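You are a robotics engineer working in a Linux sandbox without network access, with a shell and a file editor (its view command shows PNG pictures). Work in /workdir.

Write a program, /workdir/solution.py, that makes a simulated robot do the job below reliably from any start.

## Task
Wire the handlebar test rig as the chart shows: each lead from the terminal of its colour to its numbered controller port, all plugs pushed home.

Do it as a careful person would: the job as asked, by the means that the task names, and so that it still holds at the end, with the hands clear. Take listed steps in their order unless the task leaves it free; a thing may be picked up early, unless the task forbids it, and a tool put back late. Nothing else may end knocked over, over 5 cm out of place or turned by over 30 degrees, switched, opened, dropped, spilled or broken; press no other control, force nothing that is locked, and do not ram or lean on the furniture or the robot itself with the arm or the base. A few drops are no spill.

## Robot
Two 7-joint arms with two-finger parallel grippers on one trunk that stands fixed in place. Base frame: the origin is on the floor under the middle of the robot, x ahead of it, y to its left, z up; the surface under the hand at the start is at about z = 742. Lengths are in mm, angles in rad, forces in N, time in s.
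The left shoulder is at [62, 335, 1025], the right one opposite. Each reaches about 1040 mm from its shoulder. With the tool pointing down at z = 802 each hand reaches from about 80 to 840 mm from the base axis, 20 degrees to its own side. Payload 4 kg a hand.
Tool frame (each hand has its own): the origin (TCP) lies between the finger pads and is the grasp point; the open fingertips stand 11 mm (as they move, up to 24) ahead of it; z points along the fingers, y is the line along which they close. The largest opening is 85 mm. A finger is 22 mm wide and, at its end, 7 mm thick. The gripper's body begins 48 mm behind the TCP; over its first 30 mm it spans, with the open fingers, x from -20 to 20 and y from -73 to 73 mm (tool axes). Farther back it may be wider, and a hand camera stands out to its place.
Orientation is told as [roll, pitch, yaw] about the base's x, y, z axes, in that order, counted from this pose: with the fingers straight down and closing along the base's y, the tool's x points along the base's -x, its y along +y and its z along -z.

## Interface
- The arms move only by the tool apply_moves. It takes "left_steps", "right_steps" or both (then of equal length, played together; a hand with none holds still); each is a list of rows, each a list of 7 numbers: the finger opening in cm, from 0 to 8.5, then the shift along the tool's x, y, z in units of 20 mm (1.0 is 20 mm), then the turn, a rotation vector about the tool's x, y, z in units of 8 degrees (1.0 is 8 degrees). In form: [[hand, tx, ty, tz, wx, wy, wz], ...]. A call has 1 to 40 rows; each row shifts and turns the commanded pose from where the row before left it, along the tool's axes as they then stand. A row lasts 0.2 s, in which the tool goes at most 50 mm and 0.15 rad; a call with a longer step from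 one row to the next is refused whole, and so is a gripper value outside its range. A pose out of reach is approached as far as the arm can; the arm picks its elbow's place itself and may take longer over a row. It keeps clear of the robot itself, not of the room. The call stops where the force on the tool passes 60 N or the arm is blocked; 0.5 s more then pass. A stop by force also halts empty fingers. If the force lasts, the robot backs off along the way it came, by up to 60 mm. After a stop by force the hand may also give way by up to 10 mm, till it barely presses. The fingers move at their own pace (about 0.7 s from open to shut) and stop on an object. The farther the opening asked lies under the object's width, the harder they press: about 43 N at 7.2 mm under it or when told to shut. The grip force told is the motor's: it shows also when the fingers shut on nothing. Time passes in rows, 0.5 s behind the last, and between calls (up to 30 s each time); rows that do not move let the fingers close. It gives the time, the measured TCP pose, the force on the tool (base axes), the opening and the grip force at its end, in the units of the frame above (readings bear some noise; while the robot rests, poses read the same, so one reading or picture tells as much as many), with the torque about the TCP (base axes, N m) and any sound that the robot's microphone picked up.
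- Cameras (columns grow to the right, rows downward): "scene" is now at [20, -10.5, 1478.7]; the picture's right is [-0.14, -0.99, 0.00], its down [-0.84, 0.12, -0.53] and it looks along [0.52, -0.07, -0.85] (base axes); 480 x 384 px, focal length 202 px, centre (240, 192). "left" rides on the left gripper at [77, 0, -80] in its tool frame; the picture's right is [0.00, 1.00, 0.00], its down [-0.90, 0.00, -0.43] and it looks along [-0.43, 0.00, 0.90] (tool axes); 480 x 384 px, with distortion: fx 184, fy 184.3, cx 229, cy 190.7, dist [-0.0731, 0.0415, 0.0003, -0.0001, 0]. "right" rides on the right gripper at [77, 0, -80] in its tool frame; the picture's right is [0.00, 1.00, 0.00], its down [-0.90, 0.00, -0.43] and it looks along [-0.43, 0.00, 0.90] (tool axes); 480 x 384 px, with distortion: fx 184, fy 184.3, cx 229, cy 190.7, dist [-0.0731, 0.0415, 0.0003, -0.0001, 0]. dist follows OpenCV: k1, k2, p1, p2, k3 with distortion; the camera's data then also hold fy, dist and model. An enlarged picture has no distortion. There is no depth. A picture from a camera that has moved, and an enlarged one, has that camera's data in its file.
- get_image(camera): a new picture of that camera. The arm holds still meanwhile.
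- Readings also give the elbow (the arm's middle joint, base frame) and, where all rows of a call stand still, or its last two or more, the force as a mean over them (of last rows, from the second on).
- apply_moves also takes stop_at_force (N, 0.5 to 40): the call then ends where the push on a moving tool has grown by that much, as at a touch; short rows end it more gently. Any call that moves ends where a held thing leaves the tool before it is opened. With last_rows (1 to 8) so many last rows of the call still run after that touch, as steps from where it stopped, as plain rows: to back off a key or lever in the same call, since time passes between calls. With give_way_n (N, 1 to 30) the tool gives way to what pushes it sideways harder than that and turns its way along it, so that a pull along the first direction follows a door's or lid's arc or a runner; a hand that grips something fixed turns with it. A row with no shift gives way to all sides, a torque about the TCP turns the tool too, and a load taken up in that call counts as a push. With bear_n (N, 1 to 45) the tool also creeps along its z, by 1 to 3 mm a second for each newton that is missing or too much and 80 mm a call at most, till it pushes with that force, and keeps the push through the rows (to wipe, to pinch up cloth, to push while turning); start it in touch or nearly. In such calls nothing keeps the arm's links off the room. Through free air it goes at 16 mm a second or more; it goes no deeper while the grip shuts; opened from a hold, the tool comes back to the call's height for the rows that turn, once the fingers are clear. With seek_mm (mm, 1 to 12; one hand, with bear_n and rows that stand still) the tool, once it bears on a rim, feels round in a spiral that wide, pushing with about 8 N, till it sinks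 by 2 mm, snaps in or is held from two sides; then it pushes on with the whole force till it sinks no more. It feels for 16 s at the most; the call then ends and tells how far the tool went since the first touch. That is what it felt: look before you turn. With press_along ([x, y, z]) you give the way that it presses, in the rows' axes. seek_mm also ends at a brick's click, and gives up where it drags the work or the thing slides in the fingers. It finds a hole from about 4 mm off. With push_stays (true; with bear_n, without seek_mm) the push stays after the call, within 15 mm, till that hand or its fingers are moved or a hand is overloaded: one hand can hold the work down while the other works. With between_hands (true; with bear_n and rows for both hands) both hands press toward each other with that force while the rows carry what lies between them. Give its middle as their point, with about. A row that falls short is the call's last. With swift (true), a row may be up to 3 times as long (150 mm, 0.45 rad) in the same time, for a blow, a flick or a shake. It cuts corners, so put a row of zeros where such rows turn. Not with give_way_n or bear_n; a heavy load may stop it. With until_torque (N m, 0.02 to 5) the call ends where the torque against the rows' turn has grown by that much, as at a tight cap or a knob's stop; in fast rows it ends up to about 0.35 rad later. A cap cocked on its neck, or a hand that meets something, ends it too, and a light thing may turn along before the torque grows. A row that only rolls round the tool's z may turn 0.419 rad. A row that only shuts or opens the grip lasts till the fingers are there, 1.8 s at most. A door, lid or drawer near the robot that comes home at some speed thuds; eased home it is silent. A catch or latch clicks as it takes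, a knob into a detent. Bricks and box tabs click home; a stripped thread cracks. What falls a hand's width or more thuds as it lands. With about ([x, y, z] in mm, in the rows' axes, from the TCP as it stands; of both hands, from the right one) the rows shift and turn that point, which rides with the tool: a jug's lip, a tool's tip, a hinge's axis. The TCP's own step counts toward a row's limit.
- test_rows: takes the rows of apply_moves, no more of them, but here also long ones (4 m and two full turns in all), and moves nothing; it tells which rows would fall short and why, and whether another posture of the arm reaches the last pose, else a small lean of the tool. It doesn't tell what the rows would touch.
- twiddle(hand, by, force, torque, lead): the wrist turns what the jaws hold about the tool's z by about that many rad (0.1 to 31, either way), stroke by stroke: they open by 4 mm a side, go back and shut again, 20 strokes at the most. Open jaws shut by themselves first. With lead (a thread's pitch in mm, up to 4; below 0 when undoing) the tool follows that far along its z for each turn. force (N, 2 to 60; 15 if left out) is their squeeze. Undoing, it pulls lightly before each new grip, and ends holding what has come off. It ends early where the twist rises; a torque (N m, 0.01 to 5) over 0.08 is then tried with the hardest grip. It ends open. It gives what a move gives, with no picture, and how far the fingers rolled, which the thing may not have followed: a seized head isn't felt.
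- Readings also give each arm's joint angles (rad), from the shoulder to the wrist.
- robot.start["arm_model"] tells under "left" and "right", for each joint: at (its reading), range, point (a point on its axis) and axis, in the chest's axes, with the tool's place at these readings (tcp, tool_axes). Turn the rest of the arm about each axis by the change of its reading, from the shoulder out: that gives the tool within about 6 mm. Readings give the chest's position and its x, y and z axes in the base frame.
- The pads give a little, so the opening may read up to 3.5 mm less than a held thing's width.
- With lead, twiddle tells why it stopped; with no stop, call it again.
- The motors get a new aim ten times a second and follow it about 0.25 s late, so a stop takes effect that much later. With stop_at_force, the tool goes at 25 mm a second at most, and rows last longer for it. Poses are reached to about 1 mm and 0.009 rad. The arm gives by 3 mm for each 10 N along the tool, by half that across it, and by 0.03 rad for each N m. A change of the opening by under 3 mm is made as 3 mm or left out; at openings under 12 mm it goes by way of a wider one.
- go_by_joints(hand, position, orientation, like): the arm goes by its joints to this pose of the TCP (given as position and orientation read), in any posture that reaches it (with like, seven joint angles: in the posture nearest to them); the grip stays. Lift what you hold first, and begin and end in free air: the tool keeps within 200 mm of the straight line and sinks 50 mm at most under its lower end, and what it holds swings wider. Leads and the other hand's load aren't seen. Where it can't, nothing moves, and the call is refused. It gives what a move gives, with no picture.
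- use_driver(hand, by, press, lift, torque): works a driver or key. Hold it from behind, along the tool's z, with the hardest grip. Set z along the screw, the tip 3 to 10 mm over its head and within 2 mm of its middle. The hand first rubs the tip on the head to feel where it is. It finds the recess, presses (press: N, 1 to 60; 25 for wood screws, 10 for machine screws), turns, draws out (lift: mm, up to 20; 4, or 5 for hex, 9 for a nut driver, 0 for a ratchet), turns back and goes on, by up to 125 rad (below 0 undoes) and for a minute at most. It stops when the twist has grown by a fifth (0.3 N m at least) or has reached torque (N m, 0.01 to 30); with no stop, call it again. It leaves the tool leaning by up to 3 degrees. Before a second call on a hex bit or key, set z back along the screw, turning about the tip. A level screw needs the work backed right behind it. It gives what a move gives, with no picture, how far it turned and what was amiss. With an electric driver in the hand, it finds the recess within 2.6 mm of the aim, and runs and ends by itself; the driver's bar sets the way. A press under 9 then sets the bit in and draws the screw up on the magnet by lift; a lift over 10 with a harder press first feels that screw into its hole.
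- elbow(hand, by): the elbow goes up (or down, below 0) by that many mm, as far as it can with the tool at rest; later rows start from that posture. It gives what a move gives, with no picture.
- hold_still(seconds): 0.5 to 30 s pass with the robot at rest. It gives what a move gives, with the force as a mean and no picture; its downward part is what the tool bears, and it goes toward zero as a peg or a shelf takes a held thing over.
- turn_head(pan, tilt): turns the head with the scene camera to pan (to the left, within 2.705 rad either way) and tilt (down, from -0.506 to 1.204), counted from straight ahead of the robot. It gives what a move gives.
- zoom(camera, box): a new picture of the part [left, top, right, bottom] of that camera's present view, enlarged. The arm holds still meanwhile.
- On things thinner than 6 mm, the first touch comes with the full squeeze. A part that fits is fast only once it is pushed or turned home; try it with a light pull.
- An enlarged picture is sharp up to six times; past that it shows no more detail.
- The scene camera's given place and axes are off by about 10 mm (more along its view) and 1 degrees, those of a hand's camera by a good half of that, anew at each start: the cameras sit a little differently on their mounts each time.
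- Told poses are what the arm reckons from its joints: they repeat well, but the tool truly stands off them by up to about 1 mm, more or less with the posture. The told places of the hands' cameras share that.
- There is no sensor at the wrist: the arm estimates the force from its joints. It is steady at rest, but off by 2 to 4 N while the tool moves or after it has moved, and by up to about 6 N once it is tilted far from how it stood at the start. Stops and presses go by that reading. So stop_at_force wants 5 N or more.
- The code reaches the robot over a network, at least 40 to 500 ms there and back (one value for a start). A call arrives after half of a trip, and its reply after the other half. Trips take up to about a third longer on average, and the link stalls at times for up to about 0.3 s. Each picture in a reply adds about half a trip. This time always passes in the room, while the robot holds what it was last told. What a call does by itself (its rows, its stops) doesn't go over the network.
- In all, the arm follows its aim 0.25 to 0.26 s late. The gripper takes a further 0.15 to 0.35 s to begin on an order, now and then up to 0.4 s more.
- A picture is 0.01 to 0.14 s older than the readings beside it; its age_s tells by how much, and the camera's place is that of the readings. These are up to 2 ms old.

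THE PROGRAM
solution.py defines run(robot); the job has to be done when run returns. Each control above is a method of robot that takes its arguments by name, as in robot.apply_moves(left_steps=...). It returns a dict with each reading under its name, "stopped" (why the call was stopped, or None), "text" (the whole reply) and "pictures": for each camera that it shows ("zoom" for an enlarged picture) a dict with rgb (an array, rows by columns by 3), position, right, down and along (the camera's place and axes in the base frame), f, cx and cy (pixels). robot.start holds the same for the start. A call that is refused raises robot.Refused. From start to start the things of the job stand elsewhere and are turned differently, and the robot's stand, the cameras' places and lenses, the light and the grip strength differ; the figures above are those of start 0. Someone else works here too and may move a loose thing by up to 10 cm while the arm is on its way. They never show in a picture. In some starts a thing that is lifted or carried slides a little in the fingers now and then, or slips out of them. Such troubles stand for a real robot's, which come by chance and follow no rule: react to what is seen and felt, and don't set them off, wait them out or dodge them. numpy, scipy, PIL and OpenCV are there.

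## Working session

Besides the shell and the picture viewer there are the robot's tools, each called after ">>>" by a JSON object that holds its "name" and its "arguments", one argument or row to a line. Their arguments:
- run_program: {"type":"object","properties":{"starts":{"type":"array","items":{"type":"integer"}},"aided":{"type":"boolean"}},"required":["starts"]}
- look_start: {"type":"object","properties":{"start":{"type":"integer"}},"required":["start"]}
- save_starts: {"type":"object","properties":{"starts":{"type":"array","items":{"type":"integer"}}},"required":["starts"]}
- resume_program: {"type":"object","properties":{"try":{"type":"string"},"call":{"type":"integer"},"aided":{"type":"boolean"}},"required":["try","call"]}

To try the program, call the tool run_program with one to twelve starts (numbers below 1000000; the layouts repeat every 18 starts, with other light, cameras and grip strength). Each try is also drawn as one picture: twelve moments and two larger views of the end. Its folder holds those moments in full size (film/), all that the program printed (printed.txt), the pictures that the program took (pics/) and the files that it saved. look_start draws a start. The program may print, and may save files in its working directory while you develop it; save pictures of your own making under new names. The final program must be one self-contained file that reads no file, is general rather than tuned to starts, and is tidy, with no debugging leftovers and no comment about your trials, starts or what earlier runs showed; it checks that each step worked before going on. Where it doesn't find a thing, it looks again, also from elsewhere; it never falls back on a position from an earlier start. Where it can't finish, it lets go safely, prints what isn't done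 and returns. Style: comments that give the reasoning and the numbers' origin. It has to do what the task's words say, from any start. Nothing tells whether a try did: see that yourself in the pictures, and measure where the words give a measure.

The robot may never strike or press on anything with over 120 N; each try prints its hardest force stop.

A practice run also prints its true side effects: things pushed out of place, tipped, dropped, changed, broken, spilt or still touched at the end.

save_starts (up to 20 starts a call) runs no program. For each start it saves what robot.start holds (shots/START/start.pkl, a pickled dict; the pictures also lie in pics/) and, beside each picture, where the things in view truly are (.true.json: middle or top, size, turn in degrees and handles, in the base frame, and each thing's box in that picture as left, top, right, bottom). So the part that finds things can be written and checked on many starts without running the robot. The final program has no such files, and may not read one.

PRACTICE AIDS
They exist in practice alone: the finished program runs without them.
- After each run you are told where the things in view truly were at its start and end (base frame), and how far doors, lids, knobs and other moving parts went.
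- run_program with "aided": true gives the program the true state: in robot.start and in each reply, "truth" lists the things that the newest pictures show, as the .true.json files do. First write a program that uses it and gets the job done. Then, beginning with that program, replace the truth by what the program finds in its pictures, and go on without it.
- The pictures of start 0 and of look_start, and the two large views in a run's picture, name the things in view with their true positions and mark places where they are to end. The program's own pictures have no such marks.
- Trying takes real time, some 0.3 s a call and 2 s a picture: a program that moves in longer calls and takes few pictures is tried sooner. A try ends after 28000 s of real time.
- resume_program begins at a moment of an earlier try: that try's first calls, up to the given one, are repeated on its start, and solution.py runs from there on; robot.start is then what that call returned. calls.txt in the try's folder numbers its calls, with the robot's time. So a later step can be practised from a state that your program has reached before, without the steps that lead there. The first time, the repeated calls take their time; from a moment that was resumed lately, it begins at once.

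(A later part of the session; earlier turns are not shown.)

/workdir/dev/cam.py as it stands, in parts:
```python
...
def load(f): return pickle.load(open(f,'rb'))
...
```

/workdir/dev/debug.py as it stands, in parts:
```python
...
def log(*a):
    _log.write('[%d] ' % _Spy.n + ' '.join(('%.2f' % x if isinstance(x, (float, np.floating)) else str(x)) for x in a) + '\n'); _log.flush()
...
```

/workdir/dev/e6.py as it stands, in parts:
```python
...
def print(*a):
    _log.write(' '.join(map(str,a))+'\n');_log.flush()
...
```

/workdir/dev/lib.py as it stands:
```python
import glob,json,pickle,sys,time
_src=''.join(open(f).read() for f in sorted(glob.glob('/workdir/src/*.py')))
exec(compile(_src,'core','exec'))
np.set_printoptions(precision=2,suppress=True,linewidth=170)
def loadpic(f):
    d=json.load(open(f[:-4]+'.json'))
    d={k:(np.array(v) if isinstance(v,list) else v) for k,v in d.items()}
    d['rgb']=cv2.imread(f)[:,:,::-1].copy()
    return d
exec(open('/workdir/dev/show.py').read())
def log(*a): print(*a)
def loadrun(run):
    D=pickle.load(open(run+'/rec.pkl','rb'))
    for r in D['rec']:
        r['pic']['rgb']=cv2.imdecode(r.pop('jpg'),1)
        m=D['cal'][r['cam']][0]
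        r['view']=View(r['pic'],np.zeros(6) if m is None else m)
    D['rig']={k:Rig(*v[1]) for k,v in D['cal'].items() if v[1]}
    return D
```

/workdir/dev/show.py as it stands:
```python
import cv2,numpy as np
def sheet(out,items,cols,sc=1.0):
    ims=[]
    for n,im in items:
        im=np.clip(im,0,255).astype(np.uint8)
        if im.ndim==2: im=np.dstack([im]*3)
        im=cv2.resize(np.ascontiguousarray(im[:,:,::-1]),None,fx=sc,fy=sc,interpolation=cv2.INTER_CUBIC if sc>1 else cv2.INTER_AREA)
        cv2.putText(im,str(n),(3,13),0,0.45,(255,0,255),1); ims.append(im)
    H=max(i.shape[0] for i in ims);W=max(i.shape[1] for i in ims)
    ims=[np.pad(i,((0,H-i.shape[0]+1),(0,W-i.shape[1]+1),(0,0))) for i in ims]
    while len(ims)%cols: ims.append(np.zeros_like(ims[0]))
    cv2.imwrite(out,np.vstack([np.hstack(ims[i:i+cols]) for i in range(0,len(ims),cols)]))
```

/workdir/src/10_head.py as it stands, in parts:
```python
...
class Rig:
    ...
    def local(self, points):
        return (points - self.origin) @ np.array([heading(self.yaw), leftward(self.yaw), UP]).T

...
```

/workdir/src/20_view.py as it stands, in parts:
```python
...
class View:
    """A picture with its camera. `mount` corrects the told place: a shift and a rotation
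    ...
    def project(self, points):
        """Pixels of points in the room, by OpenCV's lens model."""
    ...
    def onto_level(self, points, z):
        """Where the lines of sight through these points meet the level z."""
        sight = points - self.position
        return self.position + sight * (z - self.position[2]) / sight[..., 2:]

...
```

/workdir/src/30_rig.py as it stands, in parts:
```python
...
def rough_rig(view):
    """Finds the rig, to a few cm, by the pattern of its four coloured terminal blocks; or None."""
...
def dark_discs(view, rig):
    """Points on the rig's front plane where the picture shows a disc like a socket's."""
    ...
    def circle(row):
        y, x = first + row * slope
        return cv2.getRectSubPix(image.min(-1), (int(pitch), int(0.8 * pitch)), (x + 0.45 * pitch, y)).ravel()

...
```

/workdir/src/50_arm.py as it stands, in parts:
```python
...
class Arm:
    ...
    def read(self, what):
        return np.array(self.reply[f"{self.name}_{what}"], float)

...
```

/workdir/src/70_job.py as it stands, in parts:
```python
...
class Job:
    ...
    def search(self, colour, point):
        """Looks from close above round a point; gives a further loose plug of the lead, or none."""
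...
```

>>> {"name": "run_program", "arguments": {
  "starts": [4,118,36,39,41,42,43,45,47,48,49,51],
  "aided": true
}}

```text
start 4: the program ran to its end; ended at 546 s after 338 calls; force stops 0; side effects: none; picture: runs/015_start4/film.png
truly, at the start (base frame, mm): white rig lead middle [454.0, 52.0, 745.0]; white lead plug middle [581.0, 13.0, 748.0], turned -122.0 degrees; white lead plug middle [543.0, -48.0, 748.0], turned -122.0 degrees; red rig lead middle [456.0, -330.0, 745.0]; red lead plug middle [574.0, -268.0, 748.0], turned -78.0 degrees; red lead plug middle [589.0, -339.0, 748.0], turned -78.0 degrees; green rig lead middle [344.0, 288.0, 744.0]; green lead plug middle [477.0, 272.0, 748.0], turned -113.0 degrees; green lead plug middle [449.0, 206.0, 748.0], turned -113.0 degrees; blue rig lead middle [366.0, 143.0, 745.0]; blue lead plug middle [499.0, 129.0, 748.0], turned -112.0 degrees; blue lead plug middle [472.0, 62.0, 748.0], turned -112.0 degrees; yellow rig lead middle [434.0, -89.0, 745.0]; yellow lead plug middle [566.0, -106.0, 748.0], turned -113.0 degrees; yellow lead plug middle [538.0, -172.0, 748.0], turned -113.0 degrees
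truly, at the end (base frame, mm): white rig lead middle [532.0, 103.0, 763.0]; white lead plug middle [622.0, 278.0, 784.0], turned -87.0 degrees; white lead plug middle [623.0, -60.0, 784.0], turned -92.0 degrees; red rig lead middle [502.0, 96.0, 763.0]; red lead plug middle [623.0, 189.0, 784.0], turned -89.0 degrees; red lead plug middle [623.0, 7.0, 784.0], turned -90.0 degrees; green rig lead middle [503.0, 5.0, 762.0]; green lead plug middle [623.0, -94.0, 783.0], turned -92.0 degrees; blue rig lead middle [508.0, -148.0, 763.0]; blue lead plug middle [623.0, -27.0, 784.0], turned -89.0 degrees; blue lead plug middle [623.0, -221.0, 784.0], turned -90.0 degrees; yellow rig lead middle [508.0, -199.0, 764.0]; yellow lead plug middle [622.0, -129.0, 785.0], turned -90.0 degrees; yellow lead plug middle [623.0, -311.0, 784.0], turned -91.0 degrees; folded blue t-shirt middle [407.0, 514.0, 769.0], turned -89.0 degrees; red knurled nut middle [532.0, -629.0, 859.0], turned -90.0 degrees
Setback with the blue lead: the hand was stopped on its way.
Setback with the blue lead: the hand was stopped on its way.
The white lead runs from its terminal to port 3; both plugs are home.
The red lead runs from its terminal to port 1; both plugs are home.
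The green lead runs from its terminal to port 4; both plugs are home.
The blue lead runs from its terminal to port 2; both plugs are home.
The yellow lead runs from its terminal to port 5; both plugs are home.

start 118: the program ran to its end; ended at 816 s after 428 calls; force stops 1, the hardest at 67 N; side effects: none; picture: runs/015_start118/film.png
truly, at the start (base frame, mm): white rig lead middle [442.0, -17.0, 746.0]; white lead plug middle [573.0, 20.0, 748.0], turned -85.0 degrees; white lead plug middle [568.0, -50.0, 748.0], turned -90.0 degrees; red rig lead middle [411.0, -324.0, 745.0]; red lead plug middle [523.0, -252.0, 748.0], turned -73.0 degrees; red lead plug middle [545.0, -321.0, 748.0], turned -73.0 degrees; green rig lead middle [395.0, 315.0, 744.0]; green lead plug middle [524.0, 282.0, 748.0], turned -120.0 degrees; green lead plug middle [488.0, 220.0, 748.0], turned -120.0 degrees; blue rig lead middle [420.0, 46.0, 745.0]; blue lead plug middle [531.0, 126.0, 748.0], turned -68.0 degrees; blue lead plug middle [549.0, 59.0, 748.0], turned -72.0 degrees; yellow rig lead middle [405.0, -203.0, 745.0]; yellow lead plug middle [519.0, -134.0, 748.0], turned -74.0 degrees; yellow lead plug middle [539.0, -203.0, 748.0], turned -74.0 degrees; folded blue t-shirt middle [406.0, 514.0, 769.0], turned -89.0 degrees
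truly, at the end (base frame, mm): white rig lead middle [547.0, 87.0, 767.0]; white lead plug middle [622.0, 278.0, 784.0], turned -87.0 degrees; white lead plug middle [622.0, -61.0, 784.0], turned -90.0 degrees; red rig lead middle [513.0, 65.0, 771.0]; red lead plug middle [623.0, 7.0, 784.0], turned -90.0 degrees; green rig lead middle [532.0, -25.0, 772.0]; green lead plug middle [623.0, -95.0, 784.0], turned -90.0 degrees; blue rig lead middle [504.0, -115.0, 763.0]; blue lead plug middle [623.0, -27.0, 785.0], turned -90.0 degrees; blue lead plug middle [623.0, -221.0, 784.0], turned -90.0 degrees; yellow rig lead middle [502.0, -224.0, 762.0]; yellow lead plug middle [623.0, -129.0, 784.0], turned -89.0 degrees; yellow lead plug middle [623.0, -311.0, 784.0], turned -90.0 degrees; folded blue t-shirt middle [406.0, 514.0, 769.0], turned -89.0 degrees; red knurled nut middle [532.0, -629.0, 859.0], turned -90.0 degrees; brass axle sleeve middle [532.0, -629.0, 844.0], turned -90.0 degrees
Setback with the blue lead: the hand was stopped on its way.
Setback with the blue lead: the hand was stopped on its way.
Setback with the blue lead: the hand was stopped on its way.
Setback with the blue lead: the plug is not cleanly in the fingers.
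Setback with the blue lead: the plug is not cleanly in the fingers.
The white lead runs from its terminal to port 3; both plugs are home.
The red lead runs from its terminal to port 1; both plugs are home.
The green lead runs from its terminal to port 4; both plugs are home.
The blue lead runs from its terminal to port 2; both plugs are home.
The yellow lead runs from its terminal to port 5; both plugs are home.

start 36: the program ran to its end; ended at 761 s after 424 calls; force stops 0; side effects: none; picture: runs/015_start36/film.png
truly, at the start (base frame, mm): white rig lead middle [424.0, -204.0, 745.0]; white lead plug middle [573.0, -186.0, 748.0], turned -100.0 degrees; white lead plug middle [526.0, -260.0, 748.0], turned -88.0 degrees; red rig lead middle [433.0, -333.0, 746.0]; red lead plug middle [566.0, -341.0, 748.0], turned -109.0 degrees; red lead plug middle [542.0, -409.0, 748.0], turned -111.0 degrees; green rig lead middle [339.0, 58.0, 744.0]; green lead plug middle [467.0, 93.0, 748.0], turned -91.0 degrees; green lead plug middle [467.0, 21.0, 748.0], turned -91.0 degrees; blue rig lead middle [435.0, 28.0, 745.0]; blue lead plug middle [562.0, 69.0, 748.0], turned -88.0 degrees; blue lead plug middle [565.0, -3.0, 748.0], turned -88.0 degrees; yellow rig lead middle [444.0, -253.0, 746.0]; yellow lead plug middle [576.0, -220.0, 748.0], turned -89.0 degrees; yellow lead plug middle [569.0, -290.0, 748.0], turned -93.0 degrees; scrap tray middle [552.0, -569.0, 756.0], turned -90.0 degrees
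truly, at the end (base frame, mm): white rig lead middle [538.0, -8.0, 767.0]; white lead plug middle [622.0, 179.0, 784.0], turned -88.0 degrees; white lead plug middle [622.0, -160.0, 784.0], turned -91.0 degrees; red rig lead middle [552.0, -71.0, 774.0]; red lead plug middle [622.0, 88.0, 784.0], turned -87.0 degrees; red lead plug middle [623.0, -93.0, 784.0], turned -90.0 degrees; green rig lead middle [520.0, -92.0, 769.0]; green lead plug middle [623.0, -1.0, 784.0], turned -90.0 degrees; green lead plug middle [623.0, -195.0, 784.0], turned -90.0 degrees; blue rig lead middle [535.0, -204.0, 768.0]; blue lead plug middle [622.0, -127.0, 783.0], turned -92.0 degrees; blue lead plug middle [623.0, -321.0, 784.0], turned -90.0 degrees; yellow rig lead middle [551.0, -250.0, 778.0]; yellow lead plug middle [623.0, -410.0, 784.0], turned 87.0 degrees; yellow lead plug middle [623.0, -229.0, 784.0], turned -89.0 degrees; folded blue t-shirt middle [406.0, 414.0, 769.0], turned -89.0 degrees
Setback with the green lead: the hand was stopped on its way.
Setback with the green lead: the hand was stopped on its way.
Setback with the green lead: the fingers did not close on the cord.
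Setback with the yellow lead: the plug is not cleanly in the fingers.
Setback with the yellow lead: the plug is not cleanly in the fingers.
Setback with the yellow lead: the fingers did not close on the cord.
Setback with the yellow lead: the plug sits badly in the fingers.
The white lead runs from its terminal to port 3; both plugs are home.
The red lead runs from its terminal to port 1; both plugs are home.
The green lead runs from its terminal to port 4; both plugs are home.
The blue lead runs from its terminal to port 2; both plugs are home.
The yellow lead runs from its terminal to port 5; both plugs are home.

start 39: the program ran to its end; ended at 606 s after 300 calls; force stops 0; side effects: none; picture: runs/015_start39/film.png
truly, at the start (base frame, mm): white rig lead middle [444.0, -191.0, 746.0]; white lead plug middle [550.0, -109.0, 748.0], turned -68.0 degrees; white lead plug middle [576.0, -175.0, 748.0], turned -71.0 degrees; red rig lead middle [383.0, -352.0, 745.0]; red lead plug middle [517.0, -339.0, 748.0], turned -100.0 degrees; red lead plug middle [503.0, -410.0, 748.0], turned -102.0 degrees; green rig lead middle [388.0, 163.0, 745.0]; green lead plug middle [516.0, 201.0, 748.0], turned -89.0 degrees; green lead plug middle [517.0, 129.0, 748.0], turned -89.0 degrees; blue rig lead middle [462.0, -50.0, 745.0]; blue lead plug middle [559.0, 41.0, 748.0], turned -62.0 degrees; blue lead plug middle [592.0, -23.0, 748.0], turned -62.0 degrees; yellow rig lead middle [416.0, -275.0, 745.0]; yellow lead plug middle [534.0, -243.0, 748.0], turned -89.0 degrees; yellow lead plug middle [555.0, -306.0, 748.0], turned -89.0 degrees; scrap tray middle [552.0, -569.0, 756.0], turned -90.0 degrees
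truly, at the end (base frame, mm): white rig lead middle [536.0, 2.0, 764.0]; white lead plug middle [623.0, 179.0, 784.0], turned -88.0 degrees; white lead plug middle [623.0, -161.0, 784.0], turned -89.0 degrees; red rig lead middle [526.0, -48.0, 763.0]; red lead plug middle [623.0, -93.0, 784.0], turned -90.0 degrees; green rig lead middle [503.0, -98.0, 764.0]; green lead plug middle [623.0, -1.0, 784.0], turned -90.0 degrees; green lead plug middle [623.0, -195.0, 784.0], turned -90.0 degrees; blue rig lead middle [552.0, -174.0, 771.0]; blue lead plug middle [623.0, -127.0, 784.0], turned -118.0 degrees; blue lead plug middle [623.0, -321.0, 784.0], turned -90.0 degrees; yellow rig lead middle [503.0, -327.0, 761.0]; yellow lead plug middle [623.0, -229.0, 784.0], turned -90.0 degrees; yellow lead plug middle [623.0, -411.0, 784.0], turned -90.0 degrees; folded blue t-shirt middle [406.0, 414.0, 769.0], turned -89.0 degrees; folded blue t-shirt middle [424.0, 419.0, 749.0], turned -91.0 degrees
The white lead runs from its terminal to port 3; both plugs are home.
The red lead runs from its terminal to port 1; both plugs are home.
The green lead runs from its terminal to port 4; both plugs are home.
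The blue lead runs from its terminal to port 2; both plugs are home.
The yellow lead runs from its terminal to port 5; both plugs are home.

start 41: the program ran to its end; ended at 695 s after 446 calls; force stops 0; side effects: none; picture: runs/015_start41/film.png
truly, at the start (base frame, mm): white rig lead middle [419.0, -36.0, 745.0]; white lead plug middle [546.0, 2.0, 748.0], turned -86.0 degrees; white lead plug middle [548.0, -69.0, 748.0], turned -90.0 degrees; red rig lead middle [461.0, -303.0, 746.0]; red lead plug middle [588.0, -280.0, 748.0], turned -99.0 degrees; red lead plug middle [588.0, -353.0, 748.0], turned -95.0 degrees; green rig lead middle [436.0, 295.0, 745.0]; green lead plug middle [570.0, 290.0, 748.0], turned -108.0 degrees; green lead plug middle [547.0, 222.0, 748.0], turned -108.0 degrees; blue rig lead middle [464.0, 62.0, 746.0]; blue lead plug middle [548.0, 167.0, 748.0], turned -55.0 degrees; blue lead plug middle [588.0, 108.0, 748.0], turned -56.0 degrees; yellow rig lead middle [454.0, -242.0, 745.0]; yellow lead plug middle [536.0, -137.0, 748.0], turned -53.0 degrees; yellow lead plug middle [578.0, -195.0, 748.0], turned -55.0 degrees
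truly, at the end (base frame, mm): white rig lead middle [543.0, 100.0, 766.0]; white lead plug middle [622.0, 278.0, 784.0], turned -88.0 degrees; white lead plug middle [623.0, -61.0, 784.0], turned -90.0 degrees; red rig lead middle [516.0, 77.0, 759.0]; red lead plug middle [623.0, 189.0, 784.0], turned -90.0 degrees; red lead plug middle [623.0, 7.0, 784.0], turned -90.0 degrees; green rig lead middle [504.0, 5.0, 760.0]; green lead plug middle [623.0, 99.0, 784.0], turned -90.0 degrees; green lead plug middle [623.0, -95.0, 784.0], turned -90.0 degrees; blue rig lead middle [529.0, -156.0, 766.0]; blue lead plug middle [623.0, -27.0, 784.0], turned -89.0 degrees; blue lead plug middle [622.0, -221.0, 784.0], turned -89.0 degrees; yellow rig lead middle [502.0, -216.0, 762.0]; yellow lead plug middle [623.0, -129.0, 784.0], turned -90.0 degrees; yellow lead plug middle [623.0, -311.0, 784.0], turned -90.0 degrees; folded blue t-shirt middle [407.0, 514.0, 769.0], turned -89.0 degrees
Setback with the green lead: the plug is not cleanly in the fingers.
Setback with the green lead: the plug is not cleanly in the fingers.
Setback with the green lead: the fingers did not close on the plug.
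Setback with the yellow lead: the plug is not cleanly in the fingers.
Setback with the yellow lead: the hand was stopped on its way.
The white lead runs from its terminal to port 3; both plugs are home.
The red lead runs from its terminal to port 1; both plugs are home.
The green lead runs from its terminal to port 4; both plugs are home.
The blue lead runs from its terminal to port 2; both plugs are home.
The yellow lead runs from its terminal to port 5; both plugs are home.

start 42: the program ran to its end; ended at 583 s after 350 calls; force stops 0; side effects: none; picture: runs/015_start42/film.png
truly, at the start (base frame, mm): white rig lead middle [441.0, 115.0, 745.0]; white lead plug middle [572.0, 94.0, 748.0], turned -114.0 degrees; white lead plug middle [543.0, 29.0, 748.0], turned -114.0 degrees; red rig lead middle [353.0, -133.0, 745.0]; red lead plug middle [485.0, -114.0, 748.0], turned -94.0 degrees; red lead plug middle [476.0, -186.0, 748.0], turned -98.0 degrees; green rig lead middle [381.0, 359.0, 745.0]; green lead plug middle [514.0, 359.0, 748.0], turned -106.0 degrees; green lead plug middle [494.0, 289.0, 748.0], turned -106.0 degrees; blue rig lead middle [372.0, 208.0, 745.0]; blue lead plug middle [505.0, 218.0, 748.0], turned -99.0 degrees; blue lead plug middle [491.0, 153.0, 748.0], turned -105.0 degrees; yellow rig lead middle [451.0, -112.0, 745.0]; yellow lead plug middle [559.0, -45.0, 748.0], turned -84.0 degrees; yellow lead plug middle [589.0, -112.0, 748.0], turned -74.0 degrees; scrap tray middle [552.0, -369.0, 756.0], turned -90.0 degrees
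truly, at the end (base frame, mm): white rig lead middle [532.0, 202.0, 761.0]; white lead plug middle [622.0, 378.0, 784.0], turned -87.0 degrees; white lead plug middle [623.0, 39.0, 784.0], turned -91.0 degrees; red rig lead middle [502.0, 199.0, 763.0]; red lead plug middle [623.0, 107.0, 784.0], turned -90.0 degrees; green rig lead middle [503.0, 100.0, 763.0]; green lead plug middle [623.0, 5.0, 784.0], turned -90.0 degrees; blue rig lead middle [503.0, -25.0, 763.0]; blue lead plug middle [623.0, 73.0, 784.0], turned -89.0 degrees; blue lead plug middle [622.0, -121.0, 784.0], turned -91.0 degrees; yellow rig lead middle [502.0, -125.0, 763.0]; yellow lead plug middle [623.0, -29.0, 785.0], turned -90.0 degrees; yellow lead plug middle [623.0, -211.0, 784.0], turned -90.0 degrees; red knurled nut middle [532.0, -529.0, 859.0], turned -90.0 degrees; black retaining plate middle [524.0, -529.0, 828.0], turned -90.0 degrees; stripped gear middle [501.0, -529.0, 812.0], turned -90.0 degrees
Setback with the blue lead: the hand was stopped on its way.
Setback with the blue lead: the hand was stopped on its way.
The white lead runs from its terminal to port 3; both plugs are home.
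The red lead runs from its terminal to port 1; both plugs are home.
The green lead runs from its terminal to port 4; both plugs are home.
The blue lead runs from its terminal to port 2; both plugs are home.
The yellow lead runs from its terminal to port 5; both plugs are home.

start 43: the program ran to its end; ended at 677 s after 408 calls; force stops 1, the hardest at 64 N; side effects: none; picture: runs/015_start43/film.png
truly, at the start (base frame, mm): white rig lead middle [409.0, -9.0, 745.0]; white lead plug middle [542.0, -17.0, 748.0], turned -109.0 degrees; white lead plug middle [519.0, -85.0, 748.0], turned -109.0 degrees; red rig lead middle [445.0, -287.0, 745.0]; red lead plug middle [564.0, -228.0, 748.0], turned -79.0 degrees; red lead plug middle [578.0, -299.0, 748.0], turned -79.0 degrees; green rig lead middle [352.0, 214.0, 744.0]; green lead plug middle [478.0, 257.0, 748.0], turned -87.0 degrees; green lead plug middle [483.0, 185.0, 748.0], turned -87.0 degrees; blue rig lead middle [410.0, 121.0, 745.0]; blue lead plug middle [541.0, 143.0, 748.0], turned -96.0 degrees; blue lead plug middle [533.0, 71.0, 748.0], turned -96.0 degrees; yellow rig lead middle [444.0, -150.0, 745.0]; yellow lead plug middle [574.0, -121.0, 748.0], turned -93.0 degrees; yellow lead plug middle [570.0, -193.0, 748.0], turned -93.0 degrees
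truly, at the end (base frame, mm): white rig lead middle [547.0, 88.0, 765.0]; white lead plug middle [622.0, 279.0, 783.0], turned -89.0 degrees; white lead plug middle [622.0, -61.0, 783.0], turned -90.0 degrees; red rig lead middle [507.0, 73.0, 771.0]; red lead plug middle [623.0, 189.0, 784.0], turned -89.0 degrees; red lead plug middle [623.0, 7.0, 784.0], turned -90.0 degrees; green rig lead middle [525.0, -17.0, 767.0]; green lead plug middle [622.0, -95.0, 784.0], turned -91.0 degrees; blue rig lead middle [511.0, -101.0, 763.0]; blue lead plug middle [622.0, -27.0, 785.0], turned -90.0 degrees; blue lead plug middle [623.0, -221.0, 784.0], turned -91.0 degrees; yellow rig lead middle [502.0, -224.0, 762.0]; yellow lead plug middle [623.0, -129.0, 784.0], turned -90.0 degrees; yellow lead plug middle [623.0, -311.0, 784.0], turned -90.0 degrees; folded blue t-shirt middle [407.0, 514.0, 769.0], turned -89.0 degrees; red knurled nut middle [532.0, -629.0, 859.0], turned -90.0 degrees
Setback with the blue lead: the hand was stopped on its way.
Setback with the green lead: the plug sits badly in the fingers.
Setback with the blue lead: the hand was stopped on its way.
The white lead runs from its terminal to port 3; both plugs are home.
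The red lead runs from its terminal to port 1; both plugs are home.
The green lead runs from its terminal to port 4; both plugs are home.
The blue lead runs from its terminal to port 2; both plugs are home.
The yellow lead runs from its terminal to port 5; both plugs are home.

start 45: the program ran to its end; ended at 726 s after 430 calls; force stops 0; side effects: none; picture: runs/015_start45/film.png
truly, at the start (base frame, mm): white rig lead middle [421.0, -59.0, 745.0]; white lead plug middle [536.0, 8.0, 748.0], turned -75.0 degrees; white lead plug middle [554.0, -62.0, 748.0], turned -75.0 degrees; red rig lead middle [437.0, -340.0, 745.0]; red lead plug middle [530.0, -244.0, 748.0], turned -60.0 degrees; red lead plug middle [566.0, -306.0, 748.0], turned -60.0 degrees; green rig lead middle [447.0, 256.0, 745.0]; green lead plug middle [579.0, 275.0, 748.0], turned -97.0 degrees; green lead plug middle [570.0, 204.0, 748.0], turned -97.0 degrees; blue rig lead middle [418.0, 130.0, 745.0]; blue lead plug middle [545.0, 172.0, 748.0], turned -88.0 degrees; blue lead plug middle [548.0, 100.0, 748.0], turned -88.0 degrees; yellow rig lead middle [447.0, -205.0, 745.0]; yellow lead plug middle [551.0, -122.0, 748.0], turned -67.0 degrees; yellow lead plug middle [580.0, -188.0, 748.0], turned -67.0 degrees; scrap tray middle [552.0, -469.0, 756.0], turned -90.0 degrees
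truly, at the end (base frame, mm): white rig lead middle [546.0, 88.0, 760.0]; white lead plug middle [622.0, 279.0, 783.0], turned -88.0 degrees; white lead plug middle [622.0, -61.0, 784.0], turned -89.0 degrees; red rig lead middle [505.0, 85.0, 758.0]; red lead plug middle [623.0, 7.0, 783.0], turned -90.0 degrees; green rig lead middle [503.0, 1.0, 763.0]; green lead plug middle [623.0, 99.0, 784.0], turned -90.0 degrees; green lead plug middle [623.0, -95.0, 784.0], turned -90.0 degrees; blue rig lead middle [522.0, -87.0, 761.0]; blue lead plug middle [622.0, -26.0, 784.0], turned -93.0 degrees; blue lead plug middle [623.0, -220.0, 784.0], turned -91.0 degrees; yellow rig lead middle [502.0, -224.0, 761.0]; yellow lead plug middle [623.0, -129.0, 784.0], turned -89.0 degrees; yellow lead plug middle [623.0, -311.0, 784.0], turned -90.0 degrees; folded blue t-shirt middle [406.0, 514.0, 769.0], turned -89.0 degrees; red knurled nut middle [532.0, -629.0, 859.0], turned -90.0 degrees
Setback with the blue lead: the hand was stopped on its way.
Setback with the green lead: the hand was stopped on its way.
Setback with the green lead: the fingers came down on something.
Setback with the green lead: the fingers came down on something.
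Setback with the green lead: the fingers came down on something.
The white lead runs from its terminal to port 3; both plugs are home.
The red lead runs from its terminal to port 1; both plugs are home.
The green lead runs from its terminal to port 4; both plugs are home.
The blue lead runs from its terminal to port 2; both plugs are home.
The yellow lead runs from its terminal to port 5; both plugs are home.

start 47: the program ran to its end; ended at 52 s after 30 calls; force stops 0; side effects: none; picture: runs/015_start47/film.png
truly, at the start (base frame, mm): white rig lead middle [413.0, 30.0, 745.0]; white lead plug middle [540.0, -11.0, 748.0], turned -124.0 degrees; white lead plug middle [500.0, -71.0, 748.0], turned -124.0 degrees; red rig lead middle [404.0, -311.0, 745.0]; red lead plug middle [531.0, -271.0, 748.0], turned -88.0 degrees; red lead plug middle [533.0, -343.0, 748.0], turned -88.0 degrees; green rig lead middle [409.0, 154.0, 745.0]; green lead plug middle [539.0, 183.0, 748.0], turned -93.0 degrees; green lead plug middle [535.0, 111.0, 748.0], turned -93.0 degrees; blue rig lead middle [333.0, 63.0, 743.0]; blue lead plug middle [465.0, 71.0, 748.0], turned -102.0 degrees; blue lead plug middle [453.0, 6.0, 748.0], turned -98.0 degrees; yellow rig lead middle [399.0, -186.0, 745.0]; yellow lead plug middle [522.0, -134.0, 748.0], turned -82.0 degrees; yellow lead plug middle [531.0, -205.0, 748.0], turned -82.0 degrees; scrap tray middle [552.0, -469.0, 756.0], turned -90.0 degrees
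truly, at the end (base frame, mm): white rig lead middle [413.0, 30.0, 745.0]; white lead plug middle [540.0, -11.0, 748.0], turned -124.0 degrees; white lead plug middle [500.0, -71.0, 748.0], turned -124.0 degrees; red rig lead middle [404.0, -311.0, 745.0]; red lead plug middle [531.0, -271.0, 748.0], turned -88.0 degrees; red lead plug middle [533.0, -343.0, 748.0], turned -88.0 degrees; green rig lead middle [409.0, 154.0, 745.0]; green lead plug middle [539.0, 183.0, 748.0], turned -93.0 degrees; green lead plug middle [535.0, 111.0, 748.0], turned -93.0 degrees; blue rig lead middle [333.0, 63.0, 743.0]; blue lead plug middle [465.0, 71.0, 748.0], turned -102.0 degrees; blue lead plug middle [453.0, 6.0, 748.0], turned -98.0 degrees; yellow rig lead middle [399.0, -186.0, 745.0]; yellow lead plug middle [522.0, -134.0, 748.0], turned -82.0 degrees; yellow lead plug middle [531.0, -205.0, 748.0], turned -82.0 degrees; folded blue t-shirt middle [407.0, 514.0, 769.0], turned -89.0 degrees
Giving up: the left hand's camera does not find the sockets.
Not done: no lead is wired.

start 48: the program ran to its end; ended at 778 s after 465 calls; force stops 2, the hardest at 68 N; side effects: none; picture: runs/015_start48/film.png
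truly, at the start (base frame, mm): white rig lead middle [461.0, -122.0, 745.0]; white lead plug middle [592.0, -98.0, 748.0], turned -95.0 degrees; white lead plug middle [586.0, -169.0, 748.0], turned -95.0 degrees; red rig lead middle [466.0, -409.0, 745.0]; red lead plug middle [595.0, -376.0, 748.0], turned -91.0 degrees; red lead plug middle [593.0, -448.0, 748.0], turned -91.0 degrees; green rig lead middle [409.0, 124.0, 744.0]; green lead plug middle [522.0, 196.0, 748.0], turned -71.0 degrees; green lead plug middle [539.0, 134.0, 748.0], turned -76.0 degrees; blue rig lead middle [450.0, 56.0, 746.0]; blue lead plug middle [584.0, 72.0, 748.0], turned -98.0 degrees; blue lead plug middle [569.0, -1.0, 748.0], turned -103.0 degrees; yellow rig lead middle [454.0, -254.0, 745.0]; yellow lead plug middle [584.0, -223.0, 748.0], turned -92.0 degrees; yellow lead plug middle [581.0, -295.0, 748.0], turned -92.0 degrees; scrap tray middle [602.0, -569.0, 756.0], turned -90.0 degrees
truly, at the end (base frame, mm): white rig lead middle [593.0, -9.0, 763.0]; white lead plug middle [672.0, 179.0, 783.0], turned -90.0 degrees; white lead plug middle [671.0, -161.0, 783.0], turned -90.0 degrees; red rig lead middle [581.0, -7.0, 762.0]; red lead plug middle [673.0, -93.0, 784.0], turned 77.0 degrees; green rig lead middle [590.0, -78.0, 775.0]; green lead plug middle [673.0, -1.0, 784.0], turned -90.0 degrees; green lead plug middle [673.0, -194.0, 784.0], turned -91.0 degrees; blue rig lead middle [558.0, -249.0, 767.0]; blue lead plug middle [672.0, -127.0, 784.0], turned -88.0 degrees; blue lead plug middle [673.0, -321.0, 784.0], turned -90.0 degrees; yellow rig lead middle [560.0, -286.0, 771.0]; yellow lead plug middle [672.0, -229.0, 785.0], turned -90.0 degrees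; yellow lead plug middle [672.0, -410.0, 784.0], turned -94.0 degrees; folded blue t-shirt middle [456.0, 414.0, 769.0], turned -89.0 degrees; folded blue t-shirt middle [474.0, 419.0, 749.0], turned -91.0 degrees
Setback with the blue lead: the hand was stopped on its way.
Setback with the blue lead: the fingers came down on something.
Setback with the red lead: the fingers came down on something.
Setback with the red lead: the fingers came down on something.
Setback with the red lead: the fingers did not close on the cord.
Setback with the yellow lead: the fingers came down on something.
Setback with the yellow lead: the plug is not cleanly in the fingers.
Setback with the red lead: the hand was stopped on its way.
Setback with the red lead: the cord lies free nowhere.
The white lead runs from its terminal to port 3; both plugs are home.
The red lead runs from its terminal to port 1; both plugs are home.
The green lead runs from its terminal to port 4; both plugs are home.
The blue lead runs from its terminal to port 2; both plugs are home.
The yellow lead runs from its terminal to port 5; both plugs are home.

start 49: the program ran to its end; ended at 610 s after 369 calls; force stops 0; side effects: none; picture: runs/015_start49/film.png
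truly, at the start (base frame, mm): white rig lead middle [434.0, -14.0, 745.0]; white lead plug middle [567.0, 1.0, 748.0], turned -99.0 degrees; white lead plug middle [555.0, -71.0, 748.0], turned -99.0 degrees; red rig lead middle [436.0, -315.0, 745.0]; red lead plug middle [569.0, -303.0, 748.0], turned -100.0 degrees; red lead plug middle [556.0, -373.0, 748.0], turned -100.0 degrees; green rig lead middle [422.0, 298.0, 745.0]; green lead plug middle [555.0, 295.0, 748.0], turned -107.0 degrees; green lead plug middle [534.0, 226.0, 748.0], turned -107.0 degrees; blue rig lead middle [377.0, 125.0, 745.0]; blue lead plug middle [509.0, 142.0, 748.0], turned -98.0 degrees; blue lead plug middle [499.0, 71.0, 748.0], turned -98.0 degrees; yellow rig lead middle [461.0, -146.0, 745.0]; yellow lead plug middle [591.0, -117.0, 748.0], turned -93.0 degrees; yellow lead plug middle [587.0, -189.0, 748.0], turned -93.0 degrees
truly, at the end (base frame, mm): white rig lead middle [535.0, 102.0, 764.0]; white lead plug middle [622.0, 278.0, 783.0], turned -88.0 degrees; white lead plug middle [622.0, -61.0, 784.0], turned -91.0 degrees; red rig lead middle [503.0, 95.0, 761.0]; red lead plug middle [623.0, 7.0, 784.0], turned -90.0 degrees; green rig lead middle [503.0, 1.0, 763.0]; green lead plug middle [623.0, -95.0, 784.0], turned -90.0 degrees; blue rig lead middle [507.0, -146.0, 762.0]; blue lead plug middle [623.0, -27.0, 784.0], turned -89.0 degrees; blue lead plug middle [622.0, -221.0, 783.0], turned -90.0 degrees; yellow rig lead middle [509.0, -198.0, 762.0]; yellow lead plug middle [623.0, -129.0, 784.0], turned -90.0 degrees; yellow lead plug middle [623.0, -311.0, 784.0], turned -91.0 degrees; folded blue t-shirt middle [407.0, 514.0, 769.0], turned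 -89.0 degrees; red knurled nut middle [532.0, -629.0, 859.0], turned -90.0 degrees; brass axle sleeve middle [532.0, -629.0, 844.0], turned -90.0 degrees
Setback with the blue lead: the hand was stopped on its way.
Setback with the blue lead: the fingers came down on something.
Setback with the blue lead: the hand was stopped on its way.
The white lead runs from its terminal to port 3; both plugs are home.
The red lead runs from its terminal to port 1; both plugs are home.
The green lead runs from its terminal to port 4; both plugs are home.
The blue lead runs from its terminal to port 2; both plugs are home.
The yellow lead runs from its terminal to port 5; both plugs are home.

start 51: the program ran to its end; ended at 38 s after 30 calls; force stops 0; side effects: none; picture: runs/015_start51/film.png
truly, at the start (base frame, mm): white rig lead middle [427.0, -51.0, 745.0]; white lead plug middle [551.0, -2.0, 748.0], turned -84.0 degrees; white lead plug middle [558.0, -74.0, 748.0], turned -84.0 degrees; red rig lead middle [391.0, -320.0, 746.0]; red lead plug middle [500.0, -244.0, 748.0], turned -72.0 degrees; red lead plug middle [524.0, -312.0, 748.0], turned -70.0 degrees; green rig lead middle [361.0, 90.0, 745.0]; green lead plug middle [455.0, 185.0, 748.0], turned -60.0 degrees; green lead plug middle [490.0, 120.0, 748.0], turned -61.0 degrees; blue rig lead middle [441.0, 89.0, 745.0]; blue lead plug middle [562.0, 146.0, 748.0], turned -82.0 degrees; blue lead plug middle [573.0, 74.0, 748.0], turned -81.0 degrees; yellow rig lead middle [442.0, -240.0, 745.0]; yellow lead plug middle [558.0, -156.0, 748.0], turned -69.0 degrees; yellow lead plug middle [565.0, -231.0, 748.0], turned -63.0 degrees
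truly, at the end (base frame, mm): white rig lead middle [427.0, -51.0, 745.0]; white lead plug middle [551.0, -2.0, 748.0], turned -84.0 degrees; white lead plug middle [558.0, -74.0, 748.0], turned -84.0 degrees; red rig lead middle [391.0, -320.0, 746.0]; red lead plug middle [500.0, -244.0, 748.0], turned -72.0 degrees; red lead plug middle [524.0, -312.0, 748.0], turned -70.0 degrees; green rig lead middle [361.0, 90.0, 745.0]; green lead plug middle [455.0, 185.0, 748.0], turned -60.0 degrees; green lead plug middle [490.0, 120.0, 748.0], turned -61.0 degrees; blue rig lead middle [441.0, 89.0, 745.0]; blue lead plug middle [562.0, 146.0, 748.0], turned -82.0 degrees; blue lead plug middle [573.0, 74.0, 748.0], turned -81.0 degrees; yellow rig lead middle [442.0, -240.0, 745.0]; yellow lead plug middle [558.0, -156.0, 748.0], turned -69.0 degrees; yellow lead plug middle [565.0, -231.0, 748.0], turned -63.0 degrees; folded blue t-shirt middle [407.0, 514.0, 769.0], turned -89.0 degrees
Giving up: the left hand's camera does not find the sockets.
Not done: no lead is wired.
```

```bash
cd /workdir; cat runs/015_start47/log.txt runs/015_start51/log.txt | cut -c1-200; cat > dev/t15.py <<'E'
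exec(open('dev/lib.py').read())
items=[]
for run in sys.argv[1:]:
    D=pickle.load(open(run+'/rec.pkl','rb'))
    for r in D['rec']: r['pic']['rgb']=cv2.imdecode(r.pop('jpg'),1)
    v=View(D['rec'][0]['pic']); rig=rough_rig(v); print(run,rig)
    items.append(('scene',v.rgb))
    for r in [r for r in D['rec'] if 'calibrate' in r['who']][:3]:
        v=View(r['pic']); d=dark_discs(v,rig); im=v.rgb.copy()
        print(rig.local(d).round(),rig.local(v.onto_level(d,rig.origin[2])).round()[:,:2].tolist())
        for p in v.project(d): cv2.circle(im,tuple(p.astype(int)),3,(255,0,255),-1)
        items.append((r['n'],im))
sheet('v/a.png',items,4,0.85)
E
python3 dev/t15.py runs/015_start47 runs/015_start51
```

```text
[4] chart {'red': 1, 'yellow': 5, 'green': 4, 'blue': 2, 'white': 3}
[5] chart {'red': 1, 'yellow': 5, 'green': 4, 'blue': 2, 'white': 3}
[4] chart {'red': 1, 'yellow': 5, 'green': 4, 'blue': 2, 'white': 3}
[5] chart {'red': 1, 'yellow': 5, 'green': 4, 'blue': 2, 'white': 3}
runs/015_start47 Rig(origin=array([665., -65., 784.]), yaw=np.float64(0.0))
[[   0. -211.  -33.]
 [   0.  302.  -25.]] [[-38.0, -153.0], [-30.0, 264.0]]
[] []
[] []
runs/015_start51 Rig(origin=array([681.24, -77.71, 784.  ]), yaw=np.float64(-0.06981317007977318))
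[] []
[] []
[] []
```

View /workdir/v/a.png

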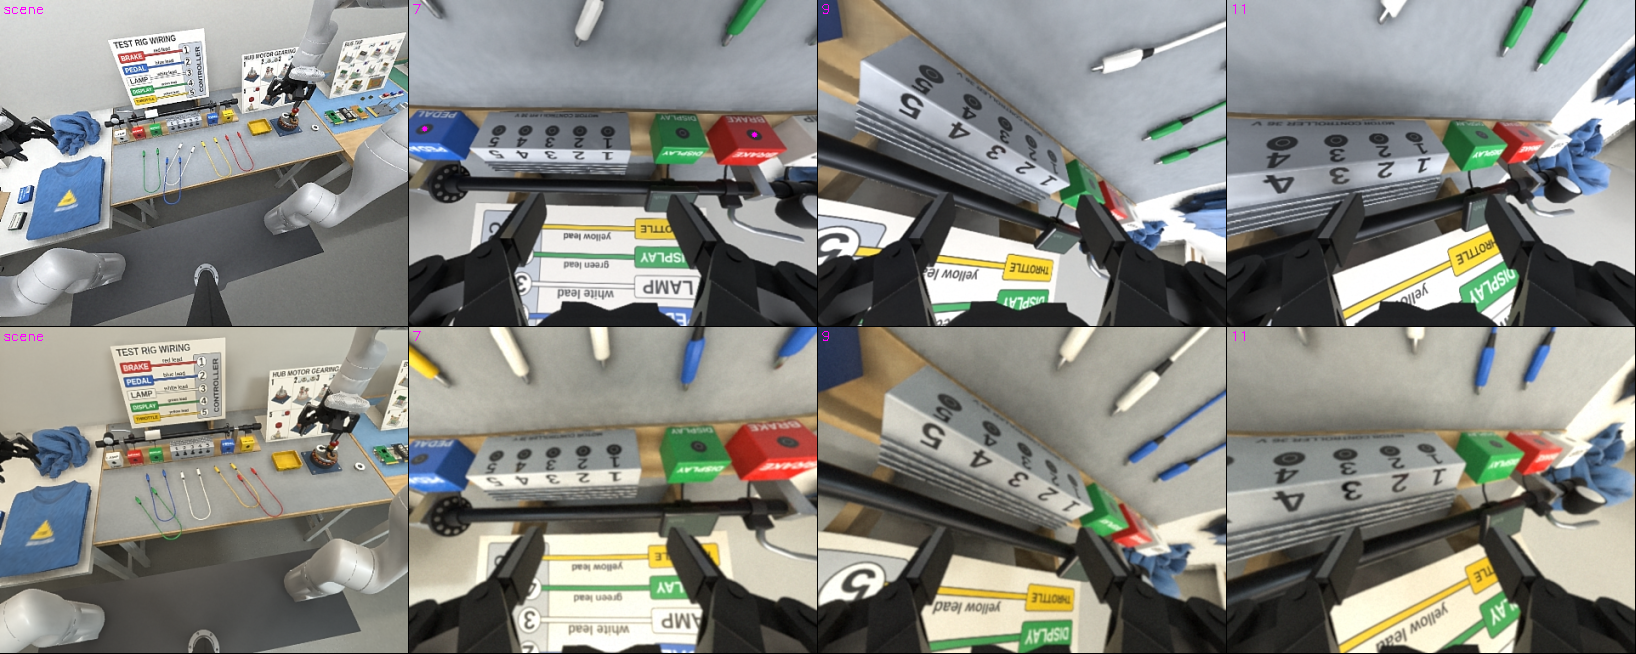

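```bash
cd /workdir && cat > dev/lg.py <<'E'
import sys,re
# condensed log; -t: only the steps with trouble
only='-t' in sys.argv
for run in [a for a in sys.argv[1:] if a!='-t']:
    print('#####',run)
    out=[]
    for l in open(run+'/log.txt'):
        l=l.rstrip(); m=re.match(r'\[(\d+)\] (.*)',l); n,t=(m.groups() if m else ('',l))
        t=re.sub(r'\[ +','[',re.sub(r'(?<=\S)  +',' ',t))
        if t.startswith('cal '):
            if out and out[-1].startswith('cal '+t.split()[1]): out[-1]=t
            else: out.append(t)
        elif t.startswith('  seat'):
            w=t.split(); g,b,c,d=float(w[2]),float(w[4]),float(w[5]),float(w[6])
            if abs(g)>2 or c<0.7 or b+d<0.9: out.append('  seat? '+' '.join(w[1:]))
        elif t.startswith('  push'):
            w=t.split(); s=' %.1f@%.0f%s'%(float(w[2]),float(w[3]),'' if w[4]=='None' else '!')
            if '|push' in out[-1].split('|h')[-1]: out[-1]+=s
            else: out[-1]+=' |push'+s
        elif t.startswith('loose'):
            if not only: out.append(f'[{n}] '+re.sub(r"'(\w)\w+': ",r'\1',t).replace(', ',','))
        elif t.startswith('  hold'): out[-1]+=' |h'+t[6:].replace(' foreign 0.00','').replace(' own 1.00','').replace(' 0. ',' ')
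        elif t.startswith('take') : out[-1]+=' |'+' '.join(t.split()[2:])
        elif t.startswith('  stopped'): out[-1]+=f' |[{n}] stopped '+' '.join(re.findall(r'\[[^\]]*\]',t))+(' LEFT TOOL' if 'left the tool' in t else '')
        elif t.startswith('  '): out[-1]+=' |'+t.strip()
        elif t.startswith('chart') or t.startswith('scene'): 
            if not only: out.append(t)
        elif t.startswith('SHORT'): out[-1]+=' |SHORT'
        elif t.startswith('TROUBLE'): out[-1]+=f' |[{n}] '+t
        else: out.append(f'[{n}] '+t)
    if only: out=[o if re.search('TROUBLE|STOP|seek|HEARD|tow|relay|search|INSPECT|Error|seat',o) else o.split(' |')[0] for o in out if not o.startswith('cal')]
    print('\n'.join(out).replace('=== connect ','').replace('.00','')) 
E
python3 dev/lg.py -t runs/015_start{4,118,36,41,42}
```

```text
##### runs/015_start4
  seat? yellow -2 -3 0.49 0.71 0
[36] white white left 0
  seat? white -3 2 0.96 1 1
  seat? yellow -2 -3 0.47 0.71 0
[59] white 3 right 0
  seat? yellow -2 -3 0.50 0.71 0
[82] blue blue right 0
  seat? yellow -2 -3 0.50 0.71 0
[108] blue 2 left 0 |[-135.53 193.84] 56.60 0.74 |brush [9.16 -2.45] 0.12 |grip 4.62 12.0 |h [-4.74 10.93] 16.52 miss 2.13 |back out |[120] stopped [-143. 182.46 -12.78] [2.4 1.6 1.1] |[120] TROUBLE blue the hand was stopped on its way
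  seat? yellow -2 -3 0.48 0.73 0
[126] blue 2 left 0 |[-139.13 188.4 ] 70.21 1 |brush [5.65 -2.03] 0.12 |grip 1.42 12.0 |h [-2.12 -7.09] -35.37 miss 2.10 own 0.74 |back out |[138] stopped [-141.2 184.25 -16.38] [0.2 -0.7 0.6] |[138] TROUBLE blue the hand was stopped on its way
  seat? yellow -2 -3 0.47 0.72 0
[144] === tow blue left 0 18 [-163.87 79.6 -36. ] [-103.92 -60. 0. ] |cord 0.52 2.9
  seat? yellow -2 -3 0.48 0.72 0
[156] blue 2 left 0
  seat? yellow -2 -3 0.47 0.71 0
[179] green 4 right 0
  seat? yellow -2 -3 0.50 0.72 0
[201] green green left 0
  seat? yellow -2 -3 0.47 0.72 0
[225] red red right 20
  seat? yellow -2 -3 0.44 0.74 0
[249] red 1 right 0
  seat? yellow -2 -3 0.45 0.74 0
[275] yellow yellow right 0
[297] yellow 5 right 0
##### runs/015_start118
[31] go_by_joints refused
  seat? yellow -1 -1 0.41 0.88 0
[36] white white left 0
  seat? white -2.50 2 0.99 1 1
  seat? yellow -1 -1 0.41 0.87 0
[59] white 3 right 0
[81] go_by_joints refused
  seat? 3 -2.50 0 0.92 1 1
  seat? yellow -1 -1 0.41 0.88 0
[84] blue blue right 0 |[-87.66 120.3 ] 18.39 1 |grip 0.52 12.0 |h [-1.02 0.99] -0.84 miss 0.55 |[94] stopped [-89.64 3.99 52.32] [1.2 3.4 -2.3] |[94] TROUBLE blue the hand was stopped on its way |[97] stopped [-93.14 4.4 52.32] [5. 5.5 -1.7]
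[105] blue blue right 0 |[-83.37 15.74] 2.98 0.60 |brush [5.52 9.3 ] -0.48 |grip 0.52 12.4 |h [-0.3 13.46] 31.40 miss 0.92 |back out |[117] stopped [-104.01 15.62 -12.98] [3. 2.2 2.2] |[117] TROUBLE blue the hand was stopped on its way
[121] STOP stopped in row 5 (right hand): the arm was blocked; the commanded pose is now the measured one
[122] STOP stopped (right hand): the force on the tool passed its limit at 67 N (the readings are from after the stop); the commanded pose is now the measured one
  seat? 3 -3 0 0.62 1 0.18
[124] === tow blue right 0 3 [-132.67 15.44 -36. ] [-50. 0. 0.]
[126] HEARD pop |[126] stopped [-125.83 7.88 43.62] [-1.2 -0.1 0.2] |[126] TROUBLE blue the hand was stopped on its way
[136] INSPECT 3 None
[137] white 3 right 0
  seat? 3 -2.50 0 0.91 1 1
[160] red red right 35
  seat? 3 -2.50 -1 0.94 1 1
[184] red 1 right 0
[210] green 4 right 0
[233] green green left 0
[258] yellow yellow right 0
[281] yellow 5 right 0
[304] blue blue right 0
[331] blue 2 left 0 |[-110.06 191.5 ] 66.39 0.80 |brush [7.04 -6.35] 0.52 |grip 1.72 12.0 |h [-1.14 -6.84] -33.73 miss 2.56 own 0.51 |[342] TROUBLE blue the plug is not cleanly in the fingers
[348] blue 2 left 0 |[-108.63 192.22] 64.60 0.86 |brush [8.13 -3.86] 0.72 |grip 1.62 12.4 |h [-3.1 -3.29] -29.03 miss 1.29 own 0.56 |[359] TROUBLE blue the plug is not cleanly in the fingers
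[365] === tow blue left 0 23 [-158.9 68.62 -36. ] [25. -43.3 0. ] |cord 0.82 2.8
[377] blue 2 left 0
##### runs/015_start36
[36] white white right 20
[58] white 3 right 0
[84] blue blue right 0
[106] blue 2 right 0
[131] green 4 right 0 |[-101.64 93.87] -30.81 1 |brush [0.54 -10.8 ] 0.10 |grip 4.90 12.4 |h [-2.85 -1.78] -5.32 miss 1.56 |back out |[145] stopped [-99.94 4.94 54.6 ] [3.5 4.8 -2.1] |[145] TROUBLE green the hand was stopped on its way |[148] stopped [-103.64 4.03 53.2 ] [6.1 5.5 -2.3]
[155] green 4 right 0 |[-80.13 64.37] 1.79 1 |brush [0. 0.] 0.10 |grip 1.30 12.0 |h [0.06 0.76] -0.67 miss 0.84 |[168] stopped [-88.74 0.05 53.2 ] [0.9 3.3 -0.3] |[168] TROUBLE green the hand was stopped on its way
[178] === tow green right 0 3 [-199.61 96.29 -36. ] [-12.94 48.3 0. ] |cord 10.30 0.0 |[183] TROUBLE green the fingers did not close on the cord
[189] red red right 20
[211] red 1 right 0
[233] yellow yellow right 0
[260] yellow 5 right 0 |[-167.25 -51.6 ] -155.82 0.73 |grip 0.80 12.8 |h: no fit 0.98 84.85 |[268] TROUBLE yellow the plug is not cleanly in the fingers
[274] yellow 5 right 0 |[-166.81 -52.5 ] -153.43 0.67 |grip 0.80 12.8 |h: no fit 1.14 83.30 |[282] TROUBLE yellow the plug is not cleanly in the fingers
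[288] === tow yellow right 0 3 [-117.32 -46.05 -36. ] [43.3 -25. 0. ] |cord 3.60 0.0 |[293] TROUBLE yellow the fingers did not close on the cord
[299] yellow 5 right 0 |[-171.29 -52.44] -156.77 1 |grip 0.90 12.8 |h [3.79 -5.13] 22.87 miss 0.44 own 0.92 |h [4.18 -5.61] 23.08 miss 1.28 own 0.98 |[310] TROUBLE yellow the plug sits badly in the fingers
[320] === tow yellow right 0 3 [-188.85 -78.29 -36. ] [-43.3 25. 0. ] |cord 7.90 2.8
[332] yellow 5 right 0
[354] green 4 right 0
[379] green green left 0
##### runs/015_start41
[36] white white left 0
  seat? white -2.50 2 0.95 1 1
[59] white 3 right 0
[82] blue blue right 0
[104] blue 2 left 0
[128] red red right 35
[151] red 1 right 0
[177] green 4 left 20
[204] green green left 0 |[-57.87 361.28] 72.60 1 |grip 1.92 12.1 |h: no boot 0.01 |[212] TROUBLE green the plug is not cleanly in the fingers
[218] green green left 0 |[-57.76 360.89] 73.19 1 |grip 2.42 12.1 |h: no boot 0.01 |[226] TROUBLE green the plug is not cleanly in the fingers
[232] === tow green left 0 37 [-139.25 174.93 -36. ] [48.3 -12.94 0. ] |cord 6.52 2.8
[244] green green left 0 |[-56.97 353.31] 66.39 0.91 |brush [-1.55 3.95] 1.42 |grip 6.42 0.0 |[254] TROUBLE green the fingers did not close on the plug
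[260] yellow yellow right 0 |[-59.76 -126.28] 33.79 0.88 |grip 0.70 12.1 |h: no fit 23.06 305.87 |[268] TROUBLE yellow the plug is not cleanly in the fingers
[274] yellow yellow right 0 |[-59.31 -126.81] 34.39 0.93 |grip 0.60 12.1 |h [-4.74 1.62] -21.39 miss 1.57 foreign 0.02 own 0.88 |[284] stopped [-89.65 -240.36 53.3 ] [0.7 2.6 -3.2] |[284] TROUBLE yellow the hand was stopped on its way |[287] stopped [-102.76 -238.39 51.4 ] [4.3 2.6 -2.1]
[294] === tow yellow right 0 11 [-162.78 -224.12 -36. ] [-69.28 -40. 0. ] |cord 0.10 3.1
[306] yellow 5 right 0
[333] yellow yellow right 0
[356] === tow green left 0 42 [-144.56 142.92 -36. ] [48.3 -12.94 0. ] |cord 0.62 3.1
[368] === tow green left 0 13 [-78.24 270.61 -36. ] [-0. -80. 0.] |cord 0.12 2.5
[380] === tow green left 0 29 [-169.36 156.65 -36. ] [12.94 -48.3 0. ] |cord 0.12 2.8
[392] green green left 0
##### runs/015_start42
[36] white white left 0
[59] white 3 left 0
[82] blue blue right 0
[102] STOP stopped in row 2 (right hand): it sank and bears again, or is held from two sides; the commanded pose is now the measured one |seek 9.12 snap stopped in row 2 (right hand): it sank and bears again, or is held from two sides; the commanded pose is now the measured one
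[108] blue 2 left 0
[120] STOP stopped in row 2 (left hand): the held thing left the tool; the commanded pose is now the measured one |[120] stopped [-140.67 173.42 -15.83] [0.8 4.5 0.4] LEFT TOOL |[120] TROUBLE blue the hand was stopped on its way
[126] blue 2 left 0
[138] STOP stopped in row 2 (left hand): the held thing left the tool; the commanded pose is now the measured one |[138] stopped [-140.43 165.92 -15.63] [0.8 3.7 1.8] LEFT TOOL |[138] TROUBLE blue the hand was stopped on its way
[144] === tow blue left 0 16 [-167.06 72.18 -36. ] [-103.92 -60. 0. ] |cord 0.17 3.2
[156] blue 2 left 0
[178] green 4 left 0
[201] green green left 0
[224] red red left 0
[249] red 1 left 0
[276] === tow yellow right 0 30 [-212.2 -120.33 -36. ] [-60. -103.92 0. ] |cord 0.73 3.2
[288] yellow yellow right 0
[312] yellow 5 right 0
```

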